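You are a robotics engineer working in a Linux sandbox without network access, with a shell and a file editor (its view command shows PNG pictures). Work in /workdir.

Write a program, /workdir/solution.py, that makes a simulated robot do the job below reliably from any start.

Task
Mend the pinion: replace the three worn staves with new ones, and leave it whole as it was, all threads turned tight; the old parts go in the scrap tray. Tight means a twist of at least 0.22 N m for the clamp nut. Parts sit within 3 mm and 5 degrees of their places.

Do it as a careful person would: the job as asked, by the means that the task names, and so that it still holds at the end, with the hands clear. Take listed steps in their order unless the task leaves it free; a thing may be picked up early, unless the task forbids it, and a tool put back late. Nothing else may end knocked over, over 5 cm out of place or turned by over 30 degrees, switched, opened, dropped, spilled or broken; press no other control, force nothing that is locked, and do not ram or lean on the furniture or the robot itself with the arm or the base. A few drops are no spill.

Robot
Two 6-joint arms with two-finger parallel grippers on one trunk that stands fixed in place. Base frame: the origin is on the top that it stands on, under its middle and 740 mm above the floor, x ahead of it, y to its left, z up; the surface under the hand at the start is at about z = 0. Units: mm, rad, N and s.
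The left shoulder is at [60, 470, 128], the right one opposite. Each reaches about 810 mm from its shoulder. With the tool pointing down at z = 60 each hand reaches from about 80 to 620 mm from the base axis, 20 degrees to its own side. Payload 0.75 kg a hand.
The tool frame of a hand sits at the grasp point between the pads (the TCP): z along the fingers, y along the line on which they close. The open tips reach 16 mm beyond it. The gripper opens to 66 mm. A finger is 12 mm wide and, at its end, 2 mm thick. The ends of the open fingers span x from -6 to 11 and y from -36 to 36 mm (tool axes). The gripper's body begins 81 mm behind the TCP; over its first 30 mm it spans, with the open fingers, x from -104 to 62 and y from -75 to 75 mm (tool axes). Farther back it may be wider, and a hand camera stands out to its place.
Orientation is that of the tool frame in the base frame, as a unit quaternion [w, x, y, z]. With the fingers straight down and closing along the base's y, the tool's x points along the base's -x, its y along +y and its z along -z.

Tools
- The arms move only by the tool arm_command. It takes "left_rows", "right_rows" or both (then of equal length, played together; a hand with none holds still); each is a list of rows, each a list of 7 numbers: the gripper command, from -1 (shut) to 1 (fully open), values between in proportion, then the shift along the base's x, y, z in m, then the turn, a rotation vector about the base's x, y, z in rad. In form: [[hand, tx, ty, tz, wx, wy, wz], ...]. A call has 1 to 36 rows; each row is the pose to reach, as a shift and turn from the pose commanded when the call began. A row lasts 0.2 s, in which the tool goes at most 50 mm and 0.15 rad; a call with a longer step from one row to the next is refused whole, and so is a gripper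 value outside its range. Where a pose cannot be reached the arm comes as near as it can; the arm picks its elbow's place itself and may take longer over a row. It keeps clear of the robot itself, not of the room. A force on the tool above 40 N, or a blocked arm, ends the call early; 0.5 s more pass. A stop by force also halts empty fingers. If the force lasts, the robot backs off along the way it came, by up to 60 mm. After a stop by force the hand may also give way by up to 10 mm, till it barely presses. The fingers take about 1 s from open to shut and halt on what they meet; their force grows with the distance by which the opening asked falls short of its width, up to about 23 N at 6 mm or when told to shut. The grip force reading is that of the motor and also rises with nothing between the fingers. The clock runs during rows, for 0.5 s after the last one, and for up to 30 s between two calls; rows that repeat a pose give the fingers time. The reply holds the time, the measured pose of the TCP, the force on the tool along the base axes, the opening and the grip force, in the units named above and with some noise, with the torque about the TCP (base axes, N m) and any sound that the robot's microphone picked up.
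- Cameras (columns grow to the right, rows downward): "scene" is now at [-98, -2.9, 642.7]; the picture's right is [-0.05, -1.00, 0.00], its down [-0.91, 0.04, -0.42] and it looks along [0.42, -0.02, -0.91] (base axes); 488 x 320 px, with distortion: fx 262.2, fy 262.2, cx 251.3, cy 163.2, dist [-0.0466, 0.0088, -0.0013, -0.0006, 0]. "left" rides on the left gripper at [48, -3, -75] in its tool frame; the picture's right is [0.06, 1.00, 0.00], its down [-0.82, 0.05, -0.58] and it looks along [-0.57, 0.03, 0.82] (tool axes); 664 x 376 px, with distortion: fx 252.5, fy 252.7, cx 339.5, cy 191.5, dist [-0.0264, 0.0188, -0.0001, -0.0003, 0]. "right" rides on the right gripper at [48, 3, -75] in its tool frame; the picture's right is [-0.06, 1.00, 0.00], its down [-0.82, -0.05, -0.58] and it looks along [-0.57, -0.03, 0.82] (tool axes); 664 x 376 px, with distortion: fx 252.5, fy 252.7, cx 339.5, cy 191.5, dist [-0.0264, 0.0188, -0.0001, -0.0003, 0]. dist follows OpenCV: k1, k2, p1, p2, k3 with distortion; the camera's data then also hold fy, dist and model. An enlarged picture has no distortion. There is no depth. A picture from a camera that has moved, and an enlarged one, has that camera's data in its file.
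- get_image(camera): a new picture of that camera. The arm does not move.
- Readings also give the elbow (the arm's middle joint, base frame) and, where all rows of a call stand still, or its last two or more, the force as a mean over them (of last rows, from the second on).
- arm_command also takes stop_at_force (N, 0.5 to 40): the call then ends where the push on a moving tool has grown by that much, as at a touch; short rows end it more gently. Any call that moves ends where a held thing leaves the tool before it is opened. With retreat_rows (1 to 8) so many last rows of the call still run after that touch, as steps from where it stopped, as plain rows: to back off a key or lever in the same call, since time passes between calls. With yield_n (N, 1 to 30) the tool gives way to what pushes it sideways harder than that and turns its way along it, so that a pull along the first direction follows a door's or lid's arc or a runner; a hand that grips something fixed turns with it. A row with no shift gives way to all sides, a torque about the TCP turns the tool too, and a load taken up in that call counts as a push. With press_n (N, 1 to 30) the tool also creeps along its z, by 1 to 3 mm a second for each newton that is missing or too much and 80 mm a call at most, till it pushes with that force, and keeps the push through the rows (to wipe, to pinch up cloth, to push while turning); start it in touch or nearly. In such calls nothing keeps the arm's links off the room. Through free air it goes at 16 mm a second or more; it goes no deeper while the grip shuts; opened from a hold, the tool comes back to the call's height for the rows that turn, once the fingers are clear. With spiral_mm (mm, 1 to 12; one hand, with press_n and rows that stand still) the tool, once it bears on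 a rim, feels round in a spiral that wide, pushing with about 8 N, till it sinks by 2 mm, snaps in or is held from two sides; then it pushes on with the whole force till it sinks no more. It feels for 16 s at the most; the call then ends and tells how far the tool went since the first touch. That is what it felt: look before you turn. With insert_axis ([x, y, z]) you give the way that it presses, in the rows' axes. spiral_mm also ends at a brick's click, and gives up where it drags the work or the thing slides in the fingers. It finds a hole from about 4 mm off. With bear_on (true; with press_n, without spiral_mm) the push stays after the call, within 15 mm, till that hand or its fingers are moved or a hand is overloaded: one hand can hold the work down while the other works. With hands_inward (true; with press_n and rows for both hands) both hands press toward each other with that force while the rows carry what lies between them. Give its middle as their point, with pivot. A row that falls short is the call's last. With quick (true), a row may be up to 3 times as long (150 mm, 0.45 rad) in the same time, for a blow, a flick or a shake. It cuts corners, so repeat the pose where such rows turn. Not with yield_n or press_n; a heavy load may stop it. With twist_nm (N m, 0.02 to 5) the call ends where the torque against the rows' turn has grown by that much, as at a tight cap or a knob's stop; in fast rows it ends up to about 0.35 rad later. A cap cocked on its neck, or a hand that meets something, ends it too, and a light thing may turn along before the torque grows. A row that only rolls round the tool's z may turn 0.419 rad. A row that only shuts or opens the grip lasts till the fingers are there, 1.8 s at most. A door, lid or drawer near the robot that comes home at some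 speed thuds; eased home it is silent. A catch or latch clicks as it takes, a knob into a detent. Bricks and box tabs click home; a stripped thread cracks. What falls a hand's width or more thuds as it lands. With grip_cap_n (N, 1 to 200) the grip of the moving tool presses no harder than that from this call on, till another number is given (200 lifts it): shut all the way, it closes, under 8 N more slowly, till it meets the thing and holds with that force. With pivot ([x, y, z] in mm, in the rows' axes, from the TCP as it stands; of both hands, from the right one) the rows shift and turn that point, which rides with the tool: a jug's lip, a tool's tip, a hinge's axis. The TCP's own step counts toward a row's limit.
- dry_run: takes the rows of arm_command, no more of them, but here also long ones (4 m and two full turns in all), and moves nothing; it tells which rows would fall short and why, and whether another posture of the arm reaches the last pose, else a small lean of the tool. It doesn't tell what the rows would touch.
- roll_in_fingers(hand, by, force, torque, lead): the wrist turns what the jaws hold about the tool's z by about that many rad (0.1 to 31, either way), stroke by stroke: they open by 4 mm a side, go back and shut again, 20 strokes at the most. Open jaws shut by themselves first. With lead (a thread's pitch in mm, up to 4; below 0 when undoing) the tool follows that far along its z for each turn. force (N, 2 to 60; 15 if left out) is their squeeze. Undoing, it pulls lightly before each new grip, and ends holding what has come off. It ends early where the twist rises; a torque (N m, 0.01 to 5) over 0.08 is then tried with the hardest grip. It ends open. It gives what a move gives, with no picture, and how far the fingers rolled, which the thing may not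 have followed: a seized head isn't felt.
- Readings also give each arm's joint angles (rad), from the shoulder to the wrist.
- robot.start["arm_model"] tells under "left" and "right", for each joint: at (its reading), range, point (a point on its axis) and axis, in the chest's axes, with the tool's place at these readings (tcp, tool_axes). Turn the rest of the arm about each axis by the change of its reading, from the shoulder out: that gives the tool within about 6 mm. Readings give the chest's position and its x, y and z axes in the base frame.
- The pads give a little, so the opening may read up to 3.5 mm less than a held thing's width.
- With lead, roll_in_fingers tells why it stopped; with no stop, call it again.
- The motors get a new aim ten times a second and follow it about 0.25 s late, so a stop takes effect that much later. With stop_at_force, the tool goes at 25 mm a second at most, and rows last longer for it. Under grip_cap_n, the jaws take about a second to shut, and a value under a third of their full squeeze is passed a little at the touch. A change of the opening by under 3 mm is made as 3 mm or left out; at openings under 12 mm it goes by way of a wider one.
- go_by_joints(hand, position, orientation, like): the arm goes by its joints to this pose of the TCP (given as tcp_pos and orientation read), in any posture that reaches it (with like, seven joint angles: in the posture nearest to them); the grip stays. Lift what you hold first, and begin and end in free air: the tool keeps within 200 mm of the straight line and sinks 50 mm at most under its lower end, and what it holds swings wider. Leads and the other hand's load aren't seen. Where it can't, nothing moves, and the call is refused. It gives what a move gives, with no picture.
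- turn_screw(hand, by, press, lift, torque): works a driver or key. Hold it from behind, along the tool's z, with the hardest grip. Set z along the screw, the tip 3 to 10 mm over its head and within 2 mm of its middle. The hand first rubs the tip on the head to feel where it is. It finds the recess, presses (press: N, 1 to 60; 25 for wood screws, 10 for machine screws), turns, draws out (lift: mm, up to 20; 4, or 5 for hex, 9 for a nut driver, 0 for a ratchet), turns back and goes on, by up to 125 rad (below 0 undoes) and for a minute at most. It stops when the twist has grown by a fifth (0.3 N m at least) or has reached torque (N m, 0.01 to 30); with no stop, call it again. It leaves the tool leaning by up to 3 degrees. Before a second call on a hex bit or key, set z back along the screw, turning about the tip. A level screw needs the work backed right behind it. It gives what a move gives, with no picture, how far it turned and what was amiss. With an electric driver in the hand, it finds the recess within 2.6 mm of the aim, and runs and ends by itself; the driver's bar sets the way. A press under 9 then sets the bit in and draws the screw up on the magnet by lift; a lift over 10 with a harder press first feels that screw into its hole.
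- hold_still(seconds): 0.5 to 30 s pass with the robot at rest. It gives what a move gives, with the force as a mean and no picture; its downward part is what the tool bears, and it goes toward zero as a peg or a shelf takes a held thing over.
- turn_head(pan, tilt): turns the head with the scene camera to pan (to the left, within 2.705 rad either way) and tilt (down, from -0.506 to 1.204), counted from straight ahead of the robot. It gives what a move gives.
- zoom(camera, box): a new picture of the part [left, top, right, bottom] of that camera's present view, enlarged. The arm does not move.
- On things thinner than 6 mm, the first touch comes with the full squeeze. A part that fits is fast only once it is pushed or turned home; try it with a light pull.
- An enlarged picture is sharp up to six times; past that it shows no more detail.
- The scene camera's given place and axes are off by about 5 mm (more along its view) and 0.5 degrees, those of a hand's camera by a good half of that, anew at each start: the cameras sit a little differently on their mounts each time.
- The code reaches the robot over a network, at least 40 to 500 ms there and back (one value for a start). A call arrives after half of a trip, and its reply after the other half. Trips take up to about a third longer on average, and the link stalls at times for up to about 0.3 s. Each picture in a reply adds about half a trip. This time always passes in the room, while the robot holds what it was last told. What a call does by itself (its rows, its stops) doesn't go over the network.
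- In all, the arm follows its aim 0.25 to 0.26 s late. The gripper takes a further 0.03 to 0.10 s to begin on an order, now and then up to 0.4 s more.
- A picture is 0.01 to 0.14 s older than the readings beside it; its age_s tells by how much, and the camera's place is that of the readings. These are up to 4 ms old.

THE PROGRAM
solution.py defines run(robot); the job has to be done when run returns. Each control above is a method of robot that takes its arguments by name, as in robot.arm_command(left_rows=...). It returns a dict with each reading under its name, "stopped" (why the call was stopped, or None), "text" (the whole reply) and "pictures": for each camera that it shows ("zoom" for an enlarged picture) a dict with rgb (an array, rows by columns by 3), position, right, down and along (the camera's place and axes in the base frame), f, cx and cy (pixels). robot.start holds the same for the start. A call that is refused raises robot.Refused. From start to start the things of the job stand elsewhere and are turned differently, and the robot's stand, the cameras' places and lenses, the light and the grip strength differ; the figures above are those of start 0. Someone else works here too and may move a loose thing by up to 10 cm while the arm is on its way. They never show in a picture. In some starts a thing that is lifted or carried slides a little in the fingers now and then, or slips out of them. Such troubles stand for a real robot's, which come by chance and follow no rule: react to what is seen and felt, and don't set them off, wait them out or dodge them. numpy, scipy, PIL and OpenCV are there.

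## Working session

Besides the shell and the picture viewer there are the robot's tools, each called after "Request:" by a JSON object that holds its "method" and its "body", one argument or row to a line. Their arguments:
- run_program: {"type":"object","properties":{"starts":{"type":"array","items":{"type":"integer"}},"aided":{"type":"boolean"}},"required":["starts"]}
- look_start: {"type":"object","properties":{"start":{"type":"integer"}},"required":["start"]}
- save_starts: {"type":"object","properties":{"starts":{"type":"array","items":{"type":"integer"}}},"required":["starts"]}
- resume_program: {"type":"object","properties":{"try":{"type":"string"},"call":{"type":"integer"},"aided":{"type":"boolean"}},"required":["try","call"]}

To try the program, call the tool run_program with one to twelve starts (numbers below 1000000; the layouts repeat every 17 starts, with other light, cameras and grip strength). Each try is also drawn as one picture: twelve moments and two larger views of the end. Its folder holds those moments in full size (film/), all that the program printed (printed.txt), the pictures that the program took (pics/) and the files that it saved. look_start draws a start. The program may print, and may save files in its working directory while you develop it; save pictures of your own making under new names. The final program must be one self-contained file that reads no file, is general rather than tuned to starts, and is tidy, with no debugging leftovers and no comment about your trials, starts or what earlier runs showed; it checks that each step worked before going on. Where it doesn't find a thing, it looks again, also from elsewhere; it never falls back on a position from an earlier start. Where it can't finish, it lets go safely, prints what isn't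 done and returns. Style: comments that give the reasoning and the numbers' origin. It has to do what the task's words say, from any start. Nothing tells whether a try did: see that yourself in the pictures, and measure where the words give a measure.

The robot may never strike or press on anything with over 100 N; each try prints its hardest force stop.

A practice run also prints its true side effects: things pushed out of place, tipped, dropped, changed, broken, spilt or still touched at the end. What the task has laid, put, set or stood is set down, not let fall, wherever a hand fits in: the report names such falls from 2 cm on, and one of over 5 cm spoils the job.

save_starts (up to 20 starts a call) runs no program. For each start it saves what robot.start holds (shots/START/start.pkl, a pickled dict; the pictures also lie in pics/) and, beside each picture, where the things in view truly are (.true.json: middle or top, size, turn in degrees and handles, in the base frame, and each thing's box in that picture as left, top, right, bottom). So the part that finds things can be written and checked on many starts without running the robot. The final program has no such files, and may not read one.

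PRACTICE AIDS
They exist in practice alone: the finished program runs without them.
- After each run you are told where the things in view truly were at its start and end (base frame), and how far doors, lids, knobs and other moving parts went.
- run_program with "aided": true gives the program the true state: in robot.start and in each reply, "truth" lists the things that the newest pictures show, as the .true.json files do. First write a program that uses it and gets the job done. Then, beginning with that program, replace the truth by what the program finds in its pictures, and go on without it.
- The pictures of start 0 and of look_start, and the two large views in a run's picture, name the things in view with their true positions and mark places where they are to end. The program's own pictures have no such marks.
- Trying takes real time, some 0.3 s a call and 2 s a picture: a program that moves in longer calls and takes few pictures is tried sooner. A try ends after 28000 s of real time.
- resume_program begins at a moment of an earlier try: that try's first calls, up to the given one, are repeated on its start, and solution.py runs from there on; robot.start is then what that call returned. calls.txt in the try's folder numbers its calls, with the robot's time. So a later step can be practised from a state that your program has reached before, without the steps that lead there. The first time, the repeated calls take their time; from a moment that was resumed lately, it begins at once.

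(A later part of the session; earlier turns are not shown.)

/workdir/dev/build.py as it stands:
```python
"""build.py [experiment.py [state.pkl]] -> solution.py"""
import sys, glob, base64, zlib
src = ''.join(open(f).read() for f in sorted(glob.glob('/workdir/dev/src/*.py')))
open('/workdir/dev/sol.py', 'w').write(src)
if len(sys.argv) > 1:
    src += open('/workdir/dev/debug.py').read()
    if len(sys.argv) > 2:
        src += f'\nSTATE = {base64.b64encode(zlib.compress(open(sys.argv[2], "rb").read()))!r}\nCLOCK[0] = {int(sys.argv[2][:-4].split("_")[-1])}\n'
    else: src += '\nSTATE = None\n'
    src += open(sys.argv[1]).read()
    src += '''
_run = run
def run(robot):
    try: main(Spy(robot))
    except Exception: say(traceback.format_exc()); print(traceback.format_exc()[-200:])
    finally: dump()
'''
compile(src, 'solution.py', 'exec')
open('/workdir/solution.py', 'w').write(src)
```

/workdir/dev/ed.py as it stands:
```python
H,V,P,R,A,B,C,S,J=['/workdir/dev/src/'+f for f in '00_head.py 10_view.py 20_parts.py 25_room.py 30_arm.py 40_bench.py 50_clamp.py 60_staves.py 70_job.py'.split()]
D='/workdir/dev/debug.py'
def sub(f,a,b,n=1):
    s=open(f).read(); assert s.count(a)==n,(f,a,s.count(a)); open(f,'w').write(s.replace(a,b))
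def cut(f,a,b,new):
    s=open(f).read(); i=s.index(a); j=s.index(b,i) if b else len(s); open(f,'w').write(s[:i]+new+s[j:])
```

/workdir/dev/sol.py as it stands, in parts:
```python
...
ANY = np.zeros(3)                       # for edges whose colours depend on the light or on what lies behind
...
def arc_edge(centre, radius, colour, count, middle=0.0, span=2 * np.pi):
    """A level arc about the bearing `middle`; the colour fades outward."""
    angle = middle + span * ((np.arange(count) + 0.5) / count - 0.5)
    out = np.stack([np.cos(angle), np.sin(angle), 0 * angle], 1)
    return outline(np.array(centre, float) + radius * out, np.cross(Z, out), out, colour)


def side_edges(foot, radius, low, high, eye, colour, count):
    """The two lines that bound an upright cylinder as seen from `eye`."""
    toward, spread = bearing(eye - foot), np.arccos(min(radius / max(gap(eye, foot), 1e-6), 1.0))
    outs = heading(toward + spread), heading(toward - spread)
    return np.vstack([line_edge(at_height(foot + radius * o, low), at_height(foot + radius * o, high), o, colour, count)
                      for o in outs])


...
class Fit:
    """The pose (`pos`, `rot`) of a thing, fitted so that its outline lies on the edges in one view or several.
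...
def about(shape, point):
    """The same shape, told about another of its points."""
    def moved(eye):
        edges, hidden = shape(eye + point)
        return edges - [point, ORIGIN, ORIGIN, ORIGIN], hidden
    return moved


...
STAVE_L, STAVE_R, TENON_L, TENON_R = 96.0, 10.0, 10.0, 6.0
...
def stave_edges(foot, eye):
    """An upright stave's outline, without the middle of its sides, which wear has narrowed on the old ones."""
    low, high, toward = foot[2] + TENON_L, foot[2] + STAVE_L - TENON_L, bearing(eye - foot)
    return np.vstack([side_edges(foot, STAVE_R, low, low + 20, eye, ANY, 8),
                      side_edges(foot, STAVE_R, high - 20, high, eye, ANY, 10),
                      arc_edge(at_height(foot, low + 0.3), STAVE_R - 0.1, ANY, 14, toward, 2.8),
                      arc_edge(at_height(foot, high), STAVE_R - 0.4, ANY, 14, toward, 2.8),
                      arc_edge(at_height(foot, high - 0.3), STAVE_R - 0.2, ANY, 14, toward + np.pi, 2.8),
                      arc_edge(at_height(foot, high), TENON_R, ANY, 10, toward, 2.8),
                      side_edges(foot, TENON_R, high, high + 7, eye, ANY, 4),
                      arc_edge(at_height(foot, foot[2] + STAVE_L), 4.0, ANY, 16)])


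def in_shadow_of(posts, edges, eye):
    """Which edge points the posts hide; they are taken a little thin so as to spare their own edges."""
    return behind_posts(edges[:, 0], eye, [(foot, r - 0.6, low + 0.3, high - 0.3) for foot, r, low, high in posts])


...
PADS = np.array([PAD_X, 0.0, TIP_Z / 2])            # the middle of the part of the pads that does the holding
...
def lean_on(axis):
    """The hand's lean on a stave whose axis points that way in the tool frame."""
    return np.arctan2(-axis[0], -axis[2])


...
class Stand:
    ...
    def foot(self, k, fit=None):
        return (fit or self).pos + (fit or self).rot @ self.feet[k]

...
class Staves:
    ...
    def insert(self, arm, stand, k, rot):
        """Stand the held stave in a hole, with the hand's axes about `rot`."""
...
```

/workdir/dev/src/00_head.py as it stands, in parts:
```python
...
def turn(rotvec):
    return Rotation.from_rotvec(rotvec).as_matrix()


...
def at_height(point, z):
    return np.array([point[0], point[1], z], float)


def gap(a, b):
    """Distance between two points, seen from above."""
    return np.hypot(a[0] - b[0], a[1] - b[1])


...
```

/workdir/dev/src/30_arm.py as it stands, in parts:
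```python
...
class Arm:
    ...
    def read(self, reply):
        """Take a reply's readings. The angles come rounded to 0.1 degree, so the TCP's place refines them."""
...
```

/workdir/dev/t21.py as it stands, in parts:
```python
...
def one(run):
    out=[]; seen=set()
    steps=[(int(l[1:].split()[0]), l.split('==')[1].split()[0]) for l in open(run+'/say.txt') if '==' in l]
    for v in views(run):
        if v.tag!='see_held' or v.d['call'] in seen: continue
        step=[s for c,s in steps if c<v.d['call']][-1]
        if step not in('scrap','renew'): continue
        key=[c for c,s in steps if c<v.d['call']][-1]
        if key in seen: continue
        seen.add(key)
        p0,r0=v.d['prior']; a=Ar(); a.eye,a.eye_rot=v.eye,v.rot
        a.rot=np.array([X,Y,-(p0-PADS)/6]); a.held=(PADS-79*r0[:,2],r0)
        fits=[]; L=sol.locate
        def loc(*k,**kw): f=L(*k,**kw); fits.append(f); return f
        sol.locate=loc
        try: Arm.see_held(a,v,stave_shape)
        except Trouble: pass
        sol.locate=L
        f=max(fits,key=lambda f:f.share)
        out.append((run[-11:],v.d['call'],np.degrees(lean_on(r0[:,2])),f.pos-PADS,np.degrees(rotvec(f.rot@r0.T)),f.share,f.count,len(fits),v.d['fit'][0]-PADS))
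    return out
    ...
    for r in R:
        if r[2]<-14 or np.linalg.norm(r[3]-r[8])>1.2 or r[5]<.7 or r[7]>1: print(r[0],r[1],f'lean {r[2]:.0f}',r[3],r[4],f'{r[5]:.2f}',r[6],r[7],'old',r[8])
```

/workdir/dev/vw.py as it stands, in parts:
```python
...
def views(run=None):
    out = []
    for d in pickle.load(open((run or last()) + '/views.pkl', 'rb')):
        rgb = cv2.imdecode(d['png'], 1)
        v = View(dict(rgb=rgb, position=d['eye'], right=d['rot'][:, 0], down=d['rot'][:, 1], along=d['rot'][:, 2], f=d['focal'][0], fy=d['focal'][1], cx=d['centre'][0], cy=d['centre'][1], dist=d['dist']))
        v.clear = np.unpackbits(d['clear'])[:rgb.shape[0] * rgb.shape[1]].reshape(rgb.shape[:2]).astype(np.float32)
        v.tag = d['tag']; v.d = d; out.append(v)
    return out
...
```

```bash
cd /workdir && sed -i "s/if '==' in l\]/if '] == ' in l]/" dev/t21.py && python3 dev/t21.py
```

```text
105 median share 0.8823529411764706 min [0.48 0.52 0.58 0.58 0.6  0.6  0.63 0.65]
/030_start1 155 lean -0 [-1.31 -0.19 -0.33] [0.49 0.29 0.  ] 0.91 68 1 old [-0.31  0.19  0.77]
/030_start1 173 lean -0 [-1.22 -0.23 -0.81] [ 0.04  0.08 -0.  ] 0.92 69 1 old [-0.01  0.24  0.82]
/030_start1 194 lean 3 [-1.74 -0.27  0.22] [-0.89  0.35  0.03] 0.95 71 1 old [-1.01 -0.32  1.18]
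/030_start1 219 lean 0 [0.09 0.37 1.04] [ 1.   -2.45 -0.06] 0.70 49 1 old [-1.08  0.41  0.3 ]
/030_start1 293 lean -57 [ 0.82  0.16 -0.08] [-0.18  0.18 -0.29] 0.86 60 1 old [0.33 0.38 0.26]
/030_start1 394 lean -56 [ 0.8   0.2  -1.02] [ 0.19 -0.06  0.28] 0.91 58 1 old [-0.79  0.41  0.06]
030_start13 167 lean -11 [-0.88 -0.36  3.66] [ 0.55 -0.14  0.1 ] 0.63 51 2 old [ 0.77 -1.08 -4.37]
030_start13 187 lean 0 [-0.35 -0.95  2.2 ] [-0.58  0.12  0.  ] 0.89 63 1 old [-0.74 -1.11  1.02]
030_start13 210 lean 3 [ 1.27 -0.14  1.04] [ -0.73 -23.22  -0.52] 0.60 37 2 old [ 0.39 -1.32 14.92]
030_start13 260 lean 0 [-2.17  0.28  4.67] [-0.    2.29  0.02] 0.89 67 1 old [-3.32  0.1   5.15]
030_start13 279 lean 3 [0.92 0.29 1.57] [-0.65  0.28  0.03] 0.80 60 1 old [-0.39  0.08  0.82]
030_start14 159 lean -20 [ 0.81 -0.54 -0.53] [ 1.75 -1.38  0.56] 0.52 49 2 old [0.01 0.43 0.17]
030_start14 185 lean 9 [-0.74 -0.34  0.8 ] [ 0.72  7.19 -0.15] 0.58 28 2 old [ 4.36  0.2  19.12]
030_start14 203 lean 11 [-1.05  0.03  3.55] [-0.58  0.33  0.11] 0.84 63 1 old [-0.56  0.47  1.63]
030_start14 231 lean 0 [-0.91 -0.29  2.11] [-0.49  3.01 -0.13] 0.69 52 1 old [ 2.09  0.97 10.08]
030_start16 173 lean 0 [-0.19 -0.15 -1.67] [  0.08 -22.99   0.01] 0.66 62 2 old [0.   0.21 7.88]
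030_start16 217 lean 3 [ 1.22 -0.04 -1.03] [  0.36 -24.64   0.06] 0.65 61 2 old [ 0.13  0.51 10.73]
030_start16 239 lean 3 [ 0.    0.14 -0.83] [ 0.37 -0.01 -0.02] 0.85 64 1 old [-0.19 -0.02  0.55]
030_start16 268 lean 17 [-0.68  0.25  0.38] [ 0.71  0.86 -0.2 ] 0.48 36 2 old [2.18 0.06 9.66]
030_start16 287 lean -25 [-0.78  0.69  1.17] [-2.97 -0.43  2.07] 0.69 46 1 old [ 0.39  0.11 -0.04]
/030_start2 184 lean -5 [-0.25 -0.02  1.6 ] [-0.04 -0.33 -0.  ] 0.85 63 1 old [-1.56 -0.02  2.03]
/030_start8 175 lean -15 [0.16 0.04 2.47] [ 1.05 -0.05  0.27] 0.88 75 1 old [-3.53  0.63  8.46]
/030_start8 199 lean -0 [ 0.91  0.07 -1.39] [ -0.47 -21.07  -0.07] 0.65 61 2 old [0.71 0.97 5.9 ]
/030_start8 289 lean -53 [-0.54 -0.13  0.68] [ 0.6  -0.38  0.81] 0.78 58 1 old [-0.08  1.36  0.17]
/030_start8 344 lean 0 [ 1.83 -0.09 -2.03] [  0.24 -20.42   0.03] 0.72 68 2 old [1.34 0.17 9.61]
/030_start8 367 lean 3 [-2.35 -0.06 -0.25] [-0.25 -0.    0.01] 0.87 66 1 old [-0.73  0.03  0.4 ]
/030_start9 173 lean -9 [ 0.3   0.1  -1.68] [ -0.2  -12.71  -0.04] 0.65 60 2 old [-0.67  0.2   9.69]
/030_start9 210 lean 3 [ 0.37 -0.01  0.9 ] [-0.28  0.37  0.02] 0.58 43 2 old [-0.34 -0.54  3.7 ]
/030_start9 238 lean 0 [ 1.07 -0.23 -0.1 ] [-0.41  0.77 -0.02] 0.60 28 2 old [ 0.85  0.52 17.83]
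/030_start9 289 lean -11 [0.54 0.14 0.71] [-0.13  0.12 -0.03] 0.94 72 1 old [  3.21   0.4  -11.32]
032_start27 186 lean -11 [ 0.3  -0.34  3.53] [ 0.25 -0.84  0.06] 0.91 77 1 old [-0.09  0.27  0.7 ]
032_start27 217 lean 2 [-1.34 -0.51 -3.77] [-1.31 -2.19  0.13] 0.90 62 1 old [ 4.53 -0.57 -1.2 ]
032_start28 186 lean -3 [ 0.18 -0.1   3.23] [0.26 0.38 0.01] 0.82 61 1 old [-0.07 -0.04  1.02]
032_start28 269 lean 3 [ 2.27  0.67 -0.09] [-0.31 -0.07  0.02] 0.88 61 1 old [ 0.65  1.05 -0.4 ]
032_start29 177 lean -20 [-1.02  0.34  2.24] [ 0.31 -1.1   0.14] 0.88 85 1 old [ 1.02  1.24 -0.23]
032_start29 198 lean 8 [0.41 0.08 2.43] [-0.14  0.19  0.02] 0.95 72 1 old [0.19 0.58 0.17]
032_start29 219 lean 12 [-0.03  0.1  -1.4 ] [-0.05 -0.02  0.01] 0.95 71 1 old [-0.4  -0.25  0.54]
032_start29 242 lean 3 [2.53 0.4  0.24] [ 0.45 -0.05 -0.03] 0.93 67 1 old [ 0.23  0.82 -0.37]
032_start29 267 lean 3 [0.85 0.39 0.65] [ 0.55 -0.03 -0.03] 0.94 66 1 old [-0.42  0.57 -0.09]
032_start29 294 lean 0 [-2.14  0.43  1.11] [0.71 0.01 0.  ] 0.89 67 1 old [-0.98  0.62  0.33]
032_start30 171 lean -11 [-3.04 -0.6   0.85] [-0.34  1.33 -0.1 ] 0.80 60 1 old [-0.99 -0.27  0.78]
032_start30 208 lean 0 [ 1.51 -0.74  1.01] [-1.13  0.28 -0.01] 0.89 63 1 old [-0.18 -0.16  0.69]
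032_start30 274 lean 1 [0.28 0.29 3.51] [ 0.51  0.16 -0.01] 0.90 65 1 old [-1.18  1.01  2.55]
032_start31 171 lean -20 [ 3.69 -0.17 -4.57] [-0.14 -0.24 -0.05] 0.66 58 1 old [ 1.71 -0.01 -4.18]
032_start31 191 lean 9 [0.74 0.17 3.45] [ 0.48  0.09 -0.07] 0.86 66 1 old [-0.15  0.24  0.66]
032_start31 212 lean 12 [-2.1   0.09  1.88] [-0.66  0.8   0.11] 0.83 62 1 old [-1.2   0.38  0.73]
032_start31 283 lean 0 [ 1.55 -0.02  0.58] [-0.13  0.18 -0.  ] 0.91 67 1 old [ 0.59  0.64 -0.08]
032_start32 164 lean -6 [-1.58 -0.54  2.65] [-0.05  1.35 -0.02] 0.93 68 1 old [-0.47 -0.21 -0.33]
032_start32 252 lean 3 [-0.87  0.29  0.07] [ 0.24  0.09 -0.01] 0.95 69 1 old [ 0.45 -0.02 -0.06]
032_start33 163 lean 3 [-1.32  0.39 -1.16] [ 0.25  0.51 -0.01] 0.92 68 1 old [-1.17  0.55  0.19]
032_start33 274 lean -26 [-0.63 -0.14  0.82] [ 0.62  0.17 -1.64] 0.87 52 1 old [-21.08   0.31   9.31]
032_start34 182 lean -12 [-2.39 -0.35  3.64] [0.04 1.05 0.02] 0.94 73 1 old [-0.22 -0.65  1.44]
032_start34 201 lean 3 [ 1.28 -0.34 -2.44] [ 0.46  0.02 -0.02] 0.86 63 1 old [ 0.8  -0.24  0.26]
032_start34 222 lean 0 [-0.68 -0.44 -0.69] [-0.94  0.15 -0.  ] 0.93 64 1 old [-0.42 -0.21  0.55]
032_start34 244 lean 3 [-0.11  0.85 -1.61] [ 0.88  0.21 -0.04] 0.99 68 1 old [-0.2   1.18 -0.11]
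032_start34 267 lean 3 [ 0.78  0.77 -0.61] [-0.4   0.04  0.02] 0.93 64 1 old [-0.46  1.09  1.26]
032_start35 162 lean 0 [ 0.46 -0.47  4.25] [-0.12 -0.04  0.  ] 0.89 63 1 old [-0.35 -0.24  1.16]
032_start35 182 lean 3 [ 1.11 -0.45 -0.78] [ 0.32 -0.08 -0.02] 0.86 64 1 old [ 0.13 -0.55  0.21]
032_start35 202 lean -0 [-0.1  -0.44  1.95] [-0.61  0.25 -0.01] 0.90 64 1 old [-0.01 -0.37  0.48]
032_start35 272 lean -6 [0.79 0.19 1.87] [-0.29  0.32 -0.03] 0.85 63 1 old [-0.91  0.29  1.81]
032_start36 175 lean -6 [-0.89 -0.38  0.44] [0.48 0.29 0.04] 0.80 60 1 old [-1.14  0.25  2.1 ]
032_start36 258 lean 0 [ 1.45 -0.15  0.88] [-1.15  0.04  0.01] 0.91 67 1 old [-0.18 -0.23  0.4 ]
032_start37 158 lean -11 [-1.82 -0.31  1.01] [0.3  0.72 0.06] 0.75 60 1 old [-1.03 -0.12  1.92]
032_start37 179 lean 3 [-1.45 -0.28  2.97] [ 0.19  0.45 -0.01] 0.81 61 1 old [-1.52 -0.31  1.73]
032_start37 272 lean 0 [-0.02  0.22  1.63] [ 0.57  0.04 -0.  ] 0.88 64 1 old [-0.7   0.31 -0.07]
032_start43 205 lean 3 [0.37 0.1  1.1 ] [ 0.84 -0.15 -0.05] 0.87 65 1 old [-0.88  0.35  1.04]
032_start43 226 lean -0 [ 0.07  0.13 -1.02] [0.36 0.07 0.  ] 0.80 59 1 old [-0.13 -0.77  1.01]
032_start43 250 lean 3 [-1.17  0.41 -1.04] [ 0.39 -0.   -0.02] 0.93 69 1 old [ 0.15  0.02 -0.49]
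032_start43 270 lean 3 [-2.3   0.31 -0.75] [-1.02  0.24  0.05] 0.96 71 1 old [-0.5   0.29  0.14]
```

```bash
cd /workdir && cat > /tmp/a4.py <<'E'
import sys; sys.path.insert(0,'/workdir/dev')
from vw import *
for run,c in (('runs/030_start14',185),('runs/032_start35',162)):
  for v in views(run):
    if v.tag=='see_held' and v.d['call']==c: print(v.d['prior'], v.d['fit'], v.eye)
E
python3 /tmp/a4.py; grep -n -A16 'def see_held(self' dev/sol.py; grep -A1 'FIT see_held' runs/032_start35/say.txt | head -4
```

```text
(array([3.5, 0. , 8. ]), array([[-0.99, -0.  , -0.15],
       [-0.  ,  1.  , -0.  ],
       [ 0.15, -0.  , -0.99]])) (array([ 7.86,  0.2 , 27.12]), array([[-0.99, -0.  , -0.14],
       [-0.  ,  1.  ,  0.  ],
       [ 0.14,  0.  , -0.99]])) [ 49.65   0.74 -74.83]
(array([ 3.52,  0.02, 14.  ]), array([[-0.2 ,  0.98, -0.  ],
       [ 0.98,  0.2 , -0.  ],
       [-0.  , -0.  , -1.  ]])) (array([ 3.15, -0.24,  9.16]), array([[-0.2 ,  0.98, -0.  ],
       [ 0.98,  0.2 , -0.01],
       [-0.  , -0.  , -1.  ]])) [ 48.68   1.98 -73.6 ]
989:    def see_held(self, view, shape):
990-        """Find how the held thing lies now. It may have slid down by up to 20 mm; it swivels only if it was pushed."""
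991-        pos, rot = self.held
992-        point, view = rot.T @ (PADS - pos), view.placed(self.eye, self.eye_rot)
993-        down, fits = unit(-self.rot[2] * [1, 0, 1]), []
994-        for swivels in ([0.0], np.arange(-12, 13) * 0.04):
995-            fits.append(locate(view, about(shape, point), PADS + 8 * down, rot, [2, 1, 3, 0.02, 0.012, 0.02], 14,
996-                               swivels, Y, (down, 0.3 * np.cross(Y, down))))
997-            if fits[0].share > 0.65:
998-                break
999-        fit = max(fits, key=lambda fit: fit.share)
1000-        if fit.share < SEEN:
1001-            raise Mishap('the part does not show in the hand')
1002-        self.held = fit.pos - fit.rot @ point, fit.rot
1003-
1004-    def find_fingers(self):
1005-        """Find where the camera truly sits on the hand (up to 7 mm from its given place) from the fingertips."""
[162 436s] FIT see_held<_g [ 3.15 -0.24  9.16] moved [-0.37 -0.26 -4.84] [-0.13 -0.07 -0.  ] share 0.90 n 65
[162 436s] HELD [ 4.1  -0.06 91.12] [ 0.3  -0.05  0.  ]
--
[182 488s] FIT see_held<_g [ 3.63 -0.55  8.21] moved [ 0.09 -0.53 -5.79] [ 0.32 -0.09 -0.03] share 0.88 n 65
```

```bash
cd /workdir && python3 - <<'E'
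s=open('dev/t21.py').read()
s=s.replace("a.rot=np.array([X,Y,-(p0-PADS)/6])","a.rot=np.array([X,Y,-(p0-PADS)/6 if np.linalg.norm(p0-PADS)>1 else r0[:,2]])")
s=s.replace("v.d['fit'][0]-PADS))","a.held[0]-H.get(v.d['call'],np.nan*X)))")
s=s.replace("    for v in views(run):","    import re\n    H={int(l[1:].split()[0]):np.array([float(x) for x in re.findall(r'-?\\d+\\.\\d*',l.split('HELD')[1])[:3]]) for l in open(run+'/say.txt') if '] HELD' in l}\n    for v in views(run):")
s=s.replace("np.linalg.norm(r[3]-r[8])>1.2","not np.linalg.norm(r[8]*[1,1,.5])<.8").replace("'old'","'tip-old'")
open('dev/t21.py','w').write(s)
E
python3 dev/t21.py
```

```text
105 median share 0.8961038961038961 min [0.66 0.75 0.78 0.79 0.8  0.8  0.8  0.8 ]
/030_start1 293 lean -57 [ 0.82  0.16 -0.08] [-0.18  0.18 -0.29] 0.84 59 1 tip-old [ 0.18 -0.03 -0.17]
/030_start1 394 lean -56 [ 0.87  0.2  -1.14] [ 0.19 -0.04  0.28] 0.90 57 1 tip-old [ 0.41 -0.03 -0.36]
030_start13 167 lean -11 [-4.29 -1.03 13.56] [0.06 0.41 0.01] 0.91 81 1 tip-old [ 8.64  2.53 20.19]
030_start14 159 lean -20 [0.17 0.09 2.83] [-0.31 -0.22 -0.11] 0.83 77 1 tip-old [ 0.05 -0.11  0.46]
030_start16 173 lean 0 [-0.68  0.12  9.89] [-0.87  0.6  -0.02] 0.84 66 1 tip-old [-0.22  0.03  2.04]
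030_start16 287 lean -25 [-1.48  0.34  3.99] [-0.31  2.36 -0.07] 0.82 75 2 tip-old [-1.35 -0.08  3.56]
/030_start8 175 lean -15 [0.09 0.08 3.04] [ 1.09 -0.13  0.28] 0.91 78 1 tip-old [13.16 -0.66 -4.93]
/030_start8 289 lean -53 [-0.51 -0.12  0.62] [ 0.6  -0.36  0.81] 0.78 58 1 tip-old [-0.31 -0.01  0.33]
/030_start9 289 lean -11 [0.52 0.14 0.73] [-0.13  0.11 -0.03] 0.94 72 1 tip-old [14.93 -0.01 17.31]
032_start29 177 lean -20 [-1.02  0.34  2.24] [ 0.31 -1.1   0.14] 0.88 85 1 tip-old [-0.16 -0.14  0.37]
032_start31 171 lean -20 [ 3.69 -0.17 -4.57] [-0.14 -0.24 -0.05] 0.66 58 1 tip-old [-0.16  0.07  0.21]
032_start33 274 lean -26 [-0.63 -0.14  0.82] [ 0.62  0.17 -1.64] 0.87 52 1 tip-old [ 19.76   2.32 -11.28]
032_start36 175 lean -6 [-0.89 -0.38  0.44] [0.48 0.29 0.04] 0.80 60 1 tip-old [ 0.37  0.02 -1.77]
```

```bash
cd /workdir && python3 - <<'E'
import sys; sys.path.insert(0,'dev')
from ed import *
sub(P,"""                      arc_edge(at_height(foot, foot[2] + STAVE_L), 4.0, ANY, 16)])""","""                      arc_edge(at_height(foot, high + 7.5), TENON_R, ANY, 14),
                      arc_edge(at_height(foot, high + TENON_L), 4.0, ANY, 16)])""")
E
python3 dev/build.py; python3 dev/t21.py; python3 dev/vw.py runs/032_start31 1 2 171; cp pics/m.png /tmp/m1.png
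```

```text
105 median share 0.8478260869565217 min [0.64 0.68 0.7  0.73 0.75 0.76 0.76 0.76]
/030_start1 293 lean -57 [0.75 0.16 0.07] [-0.18  0.13 -0.29] 0.83 65 1 tip-old [ 0.07 -0.01 -0.08]
/030_start1 394 lean -56 [ 0.84  0.2  -1.1 ] [ 0.19 -0.04  0.28] 0.85 60 1 tip-old [ 0.38 -0.02 -0.33]
030_start13 167 lean -11 [-4.3  -1.03 13.62] [0.06 0.41 0.01] 0.90 90 1 tip-old [ 8.62  2.52 20.24]
030_start14 159 lean -20 [0.38 0.1  2.35] [-0.38 -0.42 -0.12] 0.80 86 1 tip-old [ 0.01  0.   -0.12]
030_start16 173 lean 0 [-0.6   0.14  9.74] [-0.84  0.53 -0.01] 0.80 70 1 tip-old [-0.24  0.01  1.88]
030_start16 287 lean -25 [-13.75   0.41  19.94] [ 1.86 -0.06 -0.69] 0.64 72 2 tip-old [-16.67  -2.34  18.11]
/030_start8 175 lean -15 [0.07 0.08 3.1 ] [ 1.1  -0.12  0.28] 0.88 85 1 tip-old [13.15 -0.66 -4.87]
/030_start8 289 lean -53 [-0.53 -0.13  0.71] [ 0.59 -0.4   0.8 ] 0.76 63 1 tip-old [-0.36 -0.    0.37]
/030_start9 289 lean -11 [0.55 0.14 0.71] [-0.13  0.1  -0.03] 0.90 77 1 tip-old [14.93 -0.01 17.28]
032_start29 177 lean -20 [-0.97  0.34  2.16] [ 0.33 -1.06  0.14] 0.86 96 1 tip-old [-0.05 -0.17  0.31]
032_start31 171 lean -20 [ 3.62 -0.16 -4.42] [-0.11 -0.19 -0.04] 0.68 67 1 tip-old [-0.16  0.03  0.38]
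032_start33 274 lean -26 [-1.39 -0.36  1.96] [ 0.84 -0.07  0.07] 0.85 51 1 tip-old [ 18.71   0.79 -10.29]
032_start37 158 lean -11 [-1.51 -0.28  0.31] [0.34 0.35 0.07] 0.70 62 1 tip-old [-0.6   0.06 -0.47]
[('see_held', 171), ('see_tray', 171)]
```

View /tmp/m1.png

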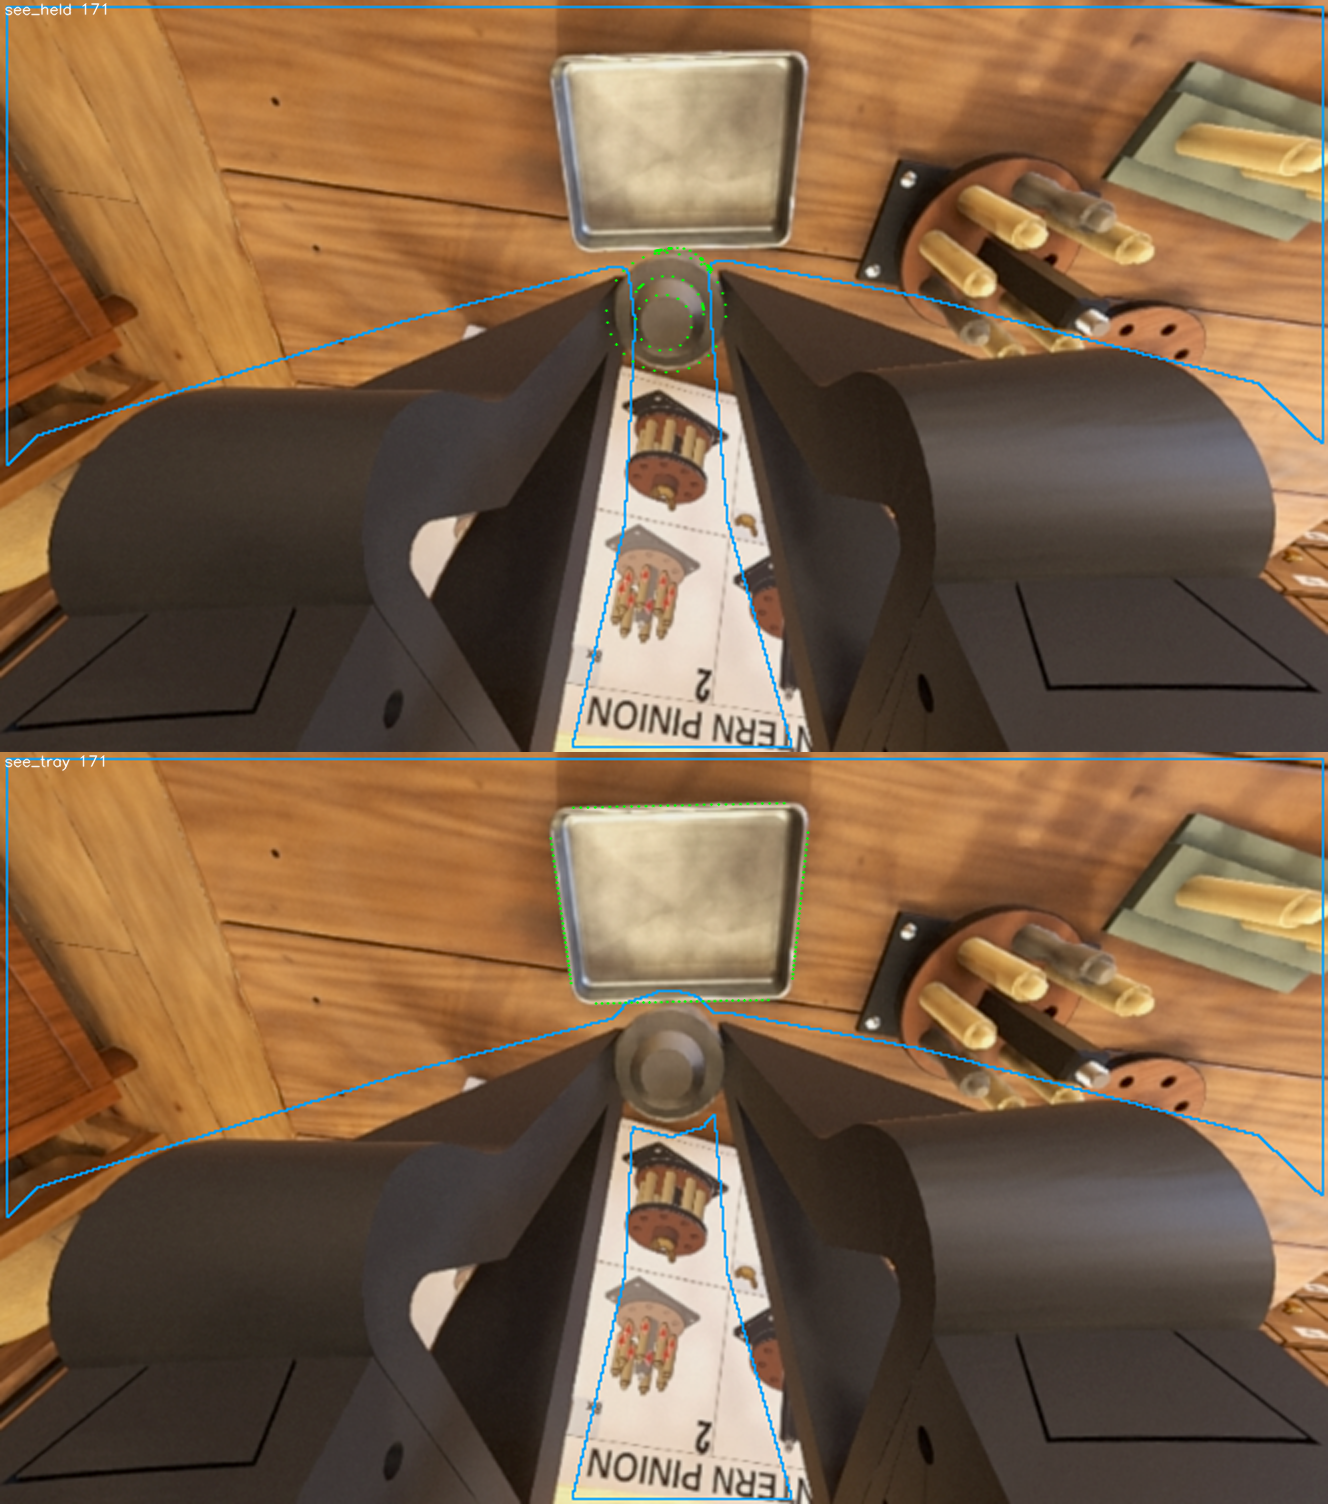

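```bash
cd /workdir && python3 - <<'E'
import sys; sys.path.insert(0,'dev')
from ed import *
sub(P,"""                      arc_edge(at_height(foot, high + 7.5), TENON_R, ANY, 14),
""","")
E
python3 dev/build.py; cat > /tmp/a5.py <<'E'
import sys; sys.path.insert(0,'/workdir/dev')
from vw import *
for run,c,lean in (('runs/030_start16',287,None),('runs/032_start31',171,None),('runs/032_start33',274,None),('runs/032_start33',279,-25.8),('runs/032_start33',281,-25.8),('runs/030_start13',167,None),('runs/030_start14',159,None),('runs/030_start14',185,None),('runs/030_start9',238,None)):
    v=[v for v in views(run) if v.tag=='see_held' and v.d['call']==c][0]
    rot=v.d['prior'][1] if lean is None else turn(Y*(np.pi+np.radians(lean)))
    sh=about(stave_shape,79*Z); out=[]
    for s in range(-3,22,3):
        f=Fit([v],sh,PADS-s*rot[:,2],rot,[2,1,3,.02,.012,.02],3.5); d=rot.T@(f.pos-PADS)
        out.append(f'{-d[2]:5.1f}/{np.linalg.norm(d[:2]):.0f}:{f.share:.2f},{f.count}')
    print(run[-11:],c,f'{np.degrees(lean_on(rot[:,2])):.0f}',' '.join(out))
E
python3 /tmp/a5.py
```

```text
030_start16 287 -25   0.8/1:0.84,72   0.8/0:0.90,60   0.8/0:0.67,43   2.4/0:0.59,39   2.0/0:0.53,35   3.7/0:0.79,73  17.3/2:0.42,39  17.4/1:0.58,52  16.7/1:0.29,28
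032_start31 171 -20  -5.5/1:0.61,53  -5.5/1:0.62,53   1.7/1:0.55,53   2.3/1:0.56,54   2.9/1:0.57,55   4.1/1:0.49,48   5.3/1:0.52,50   6.6/1:0.50,49   8.5/1:0.51,50
032_start33 274 -26   0.6/0:0.67,35   0.9/0:0.87,52   0.8/0:0.97,58   1.0/0:0.72,42   0.9/0:0.88,53  17.4/1:0.36,22  17.4/1:0.42,25  17.7/1:0.39,23  18.6/1:0.38,19
032_start33 279 -26   4.0/0:0.46,26   4.1/0:0.51,24   4.0/0:0.43,20   4.1/0:0.45,21   4.9/1:0.32,15   6.4/1:0.66,60   6.9/0:0.69,62   5.1/1:0.49,31   8.2/0:0.60,56
032_start33 281 -26   2.8/0:0.89,82   1.0/1:0.48,25   4.3/0:0.40,19   2.7/1:0.51,27   5.3/1:0.47,23   3.5/0:0.89,85   3.5/0:0.88,84   3.6/0:0.88,84   3.6/0:0.87,83
030_start13 167 -11   0.4/0:0.53,43  12.6/2:0.89,78  12.9/2:0.90,79  13.1/2:0.91,81  13.3/2:0.91,81  13.6/2:0.91,81  13.8/2:0.91,81  12.7/1:0.56,52  15.7/1:0.68,63
030_start14 159 -20  -3.1/1:0.47,41   3.1/1:0.70,68   4.7/1:0.64,62   5.8/1:0.60,58   6.5/1:0.61,59   3.9/1:0.82,76   4.5/1:0.83,77   7.4/1:0.67,62   7.9/1:0.69,64
030_start14 185 9  -2.1/0:0.41,20  -2.7/3:0.45,22   0.5/3:0.39,20   4.3/3:0.49,27   5.3/3:0.47,27  12.9/2:0.64,44  13.1/2:0.67,46  20.6/2:0.93,79  20.8/2:0.92,78
/030_start9 238 0  -4.9/1:0.50,23   0.8/3:0.36,18   5.7/1:0.46,25   5.7/2:0.66,35   8.6/0:0.60,31   8.0/1:0.60,33  17.9/2:0.88,68  17.9/2:0.87,67  18.6/2:0.90,70
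```

```bash
cd /workdir && python3 - <<'E'
import sys; sys.path.insert(0,'dev')
from ed import *
cut(P,"    return np.vstack([side_edges(foot, STAVE_R, low, low + 20","def in_shadow_of",'''    # Seen from its end the sides shrink to nothing, and the tenon's chamfer hides the tenon's foot.
    slant = np.clip(4 * (gap(eye, foot) - STAVE_R) / np.linalg.norm(eye - at_height(foot, high)), 0, 1)
    return np.vstack([side_edges(foot, STAVE_R, low, low + 20, eye, ANY, round(8 * slant)),
                      side_edges(foot, STAVE_R, high - 20, high, eye, ANY, round(10 * slant)),
                      side_edges(foot, TENON_R, high, high + 7, eye, ANY, round(4 * slant)),
                      arc_edge(at_height(foot, low + 0.3), STAVE_R - 0.1, ANY, round(14 * slant), toward, 2.8),
                      arc_edge(at_height(foot, high), STAVE_R - 0.4, ANY, 14, toward, 2.8),
                      arc_edge(at_height(foot, high - 0.3), STAVE_R - 0.2, ANY, 14, toward + np.pi, 2.8),
                      arc_edge(at_height(foot, high + (0 if slant else 7.5)), TENON_R, ANY, 10, toward, 2.8),
                      arc_edge(at_height(foot, high + 7.5), TENON_R, ANY, round(10 - 10 * slant), toward + np.pi, 2.8),
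                      arc_edge(at_height(foot, high + TENON_L), 4.0, ANY, 16)])


''')
E
python3 dev/build.py; python3 -W error /tmp/a5.py;  python3 dev/t21.py
```

```text
030_start16 287 -25   2.1/0:0.93,50   3.0/0:0.75,40   3.0/0:0.71,37   3.1/0:0.77,41   3.1/0:0.77,41  16.6/1:0.36,20  16.3/1:0.36,20  16.3/1:0.36,20  17.1/1:0.34,19
032_start31 171 -20  -6.9/1:0.58,30  -6.6/1:0.60,31  -5.5/1:0.57,32   0.5/1:0.69,37   0.6/1:0.61,34   1.2/1:0.62,35   3.6/1:0.67,39   4.8/1:0.70,40  14.3/0:0.35,21
032_start33 274 -26   1.2/0:0.88,43   1.2/0:0.90,44   2.7/0:0.77,37   3.1/1:0.79,37  12.2/1:0.37,19  12.4/1:0.33,17  13.0/1:0.29,15  17.4/1:0.38,20  17.8/1:0.34,18
032_start33 279 -26   2.4/1:0.64,32   3.3/1:0.72,36   2.6/1:0.64,32   3.3/1:0.70,35   3.6/1:0.66,33   3.9/1:0.80,40   4.3/1:0.82,42   4.7/1:0.81,42  13.9/1:0.32,16
032_start33 281 -26   1.1/1:0.56,29   2.3/1:0.66,33   2.5/1:0.69,35   2.5/1:0.68,34   3.3/1:0.73,37   3.2/1:0.67,34   3.4/1:0.67,35  13.6/1:0.42,21  19.0/0:0.42,22
030_start13 167 -11  -4.4/1:0.47,30   8.4/1:0.68,50  12.9/2:0.84,65  13.2/2:0.84,65  13.3/2:0.84,65  13.7/2:0.87,67  13.9/2:0.87,67  10.3/2:0.52,35  20.1/0:0.43,31
030_start14 159 -20  -3.3/1:0.58,33  -3.0/1:0.59,34  -2.8/1:0.53,32   3.3/1:0.83,53   3.6/1:0.83,52   3.7/1:0.81,52   3.9/1:0.81,51   4.4/1:0.81,51   8.2/1:0.53,34
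030_start14 185 9  -2.1/0:0.41,20  -2.7/3:0.45,22   0.5/3:0.39,20   4.3/3:0.49,27   5.3/3:0.47,27  12.9/2:0.64,44  13.1/2:0.67,46  20.6/2:0.93,79  20.8/2:0.92,78
/030_start9 238 0  -4.9/1:0.50,23   0.8/3:0.36,18   5.7/1:0.46,25   5.7/2:0.66,35   8.6/0:0.60,31   8.0/1:0.60,33  17.9/2:0.88,68  17.9/2:0.87,67  18.6/2:0.90,70
105 median share 0.8873239436619719 min [0.75 0.76 0.78 0.79 0.79 0.8  0.8  0.8 ]
/030_start1 293 lean -57 [ 0.82  0.16 -0.08] [-0.18  0.18 -0.29] 0.84 59 1 tip-old [ 0.18 -0.03 -0.17]
/030_start1 394 lean -56 [ 0.87  0.2  -1.14] [ 0.19 -0.04  0.28] 0.90 57 1 tip-old [ 0.41 -0.03 -0.36]
030_start13 167 lean -11 [-4.25 -1.01 13.46] [0.08 0.41 0.02] 0.87 67 1 tip-old [ 8.68  2.51 20.09]
030_start14 159 lean -20 [-0.12  0.11  3.3 ] [-0.33 -0.07 -0.12] 0.81 52 1 tip-old [-0.05 -0.06  0.99]
030_start16 173 lean 0 [-0.68  0.12  9.89] [-0.87  0.6  -0.02] 0.84 66 1 tip-old [-0.22  0.03  2.04]
030_start16 287 lean -25 [-1.82  0.09  2.69] [ 0.32 -0.81  0.13] 0.76 41 1 tip-old [-5.65 -1.23  0.45]
/030_start8 175 lean -15 [0.29 0.07 2.26] [ 1.05 -0.2   0.27] 0.88 57 1 tip-old [13.26 -0.61 -5.74]
/030_start8 289 lean -53 [-0.51 -0.12  0.62] [ 0.6  -0.36  0.81] 0.78 58 1 tip-old [-0.31 -0.01  0.33]
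/030_start9 289 lean -11 [0.48 0.14 0.81] [-0.12  0.12 -0.03] 0.93 66 1 tip-old [14.89 -0.02 17.39]
032_start29 177 lean -20 [-1.24  0.23  2.73] [ 0.76 -0.61  0.29] 0.86 49 1 tip-old [ 0.27 -0.91  1.11]
032_start31 171 lean -20 [ 1.16  0.17 -0.11] [-0.52 -0.36 -0.18] 0.79 42 1 tip-old [-2.84  0.96  4.6 ]
032_start33 274 lean -26 [-1.81 -0.03  2.49] [-0.18 -0.52 -0.09] 0.81 38 1 tip-old [ 17.73   2.49 -10.02]
032_start36 175 lean -6 [-0.89 -0.38  0.44] [0.48 0.29 0.04] 0.80 60 1 tip-old [ 0.37  0.02 -1.77]Exception ignored in: <_io.FileIO name='runs/030_start16/views.pkl' mode='rb' closefd=True>
Traceback (most recent call last):
  File "/workdir/dev/vw.py", line 8, in views
    for d in pickle.load(open((run or last()) + '/views.pkl', 'rb')):
ResourceWarning: unclosed file <_io.BufferedReader name='runs/030_start16/views.pkl'>
Exception ignored in: <_io.FileIO name='runs/032_start31/views.pkl' mode='rb' closefd=True>
Traceback (most recent call last):
  File "/workdir/dev/vw.py", line 8, in views
    for d in pickle.load(open((run or last()) + '/views.pkl', 'rb')):
ResourceWarning: unclosed file <_io.BufferedReader name='runs/032_start31/views.pkl'>
Exception ignored in: <_io.FileIO name='runs/032_start33/views.pkl' mode='rb' closefd=True>
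Traceback (most recent call last):
  File "/workdir/dev/vw.py", line 8, in views
    for d in pickle.load(open((run or last()) + '/views.pkl', 'rb')):
ResourceWarning: unclosed file <_io.BufferedReader name='runs/032_start33/views.pkl'>
Exception ignored in: <_io.FileIO name='runs/032_start33/views.pkl' mode='rb' closefd=True>
Traceback (most recent call last):
  File "/workdir/dev/vw.py", line 8, in views
    for d in pickle.load(open((run or last()) + '/views.pkl', 'rb')):
ResourceWarning: unclosed file <_io.BufferedReader name='runs/032_start33/views.pkl'>
Exception ignored in: <_io.FileIO name='runs/032_start33/views.pkl' mode='rb' closefd=True>
Traceback (most recent call last):
  File "/workdir/dev/vw.py", line 8, in views
    for d in pickle.load(open((run or last()) + '/views.pkl', 'rb')):
ResourceWarning: unclosed file <_io.BufferedReader name='runs/032_start33/views.pkl'>
Exception ignored in: <_io.FileIO name='runs/030_start13/views.pkl' mode='rb' closefd=True>
Traceback (most recent call last):
  File "/workdir/dev/vw.py", line 8, in views
    for d in pickle.load(open((run or last()) + '/views.pkl', 'rb')):
ResourceWarning: unclosed file <_io.BufferedReader name='runs/030_start13/views.pkl'>
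Exception ignored in: <_io.FileIO name='runs/030_start14/views.pkl' mode='rb' closefd=True>
Traceback (most recent call last):
  File "/workdir/dev/vw.py", line 8, in views
    for d in pickle.load(open((run or last()) + '/views.pkl', 'rb')):
ResourceWarning: unclosed file <_io.BufferedReader name='runs/030_start14/views.pkl'>
Exception ignored in: <_io.FileIO name='runs/030_start14/views.pkl' mode='rb' closefd=True>
Traceback (most recent call last):
  File "/workdir/dev/vw.py", line 8, in views
    for d in pickle.load(open((run or last()) + '/views.pkl', 'rb')):
ResourceWarning: unclosed file <_io.BufferedReader name='runs/030_start14/views.pkl'>
Exception ignored in: <_io.FileIO name='runs/030_start9/views.pkl' mode='rb' closefd=True>
Traceback (most recent call last):
  File "/workdir/dev/vw.py", line 8, in views
    for d in pickle.load(open((run or last()) + '/views.pkl', 'rb')):
ResourceWarning: unclosed file <_io.BufferedReader name='runs/030_start9/views.pkl'>
```

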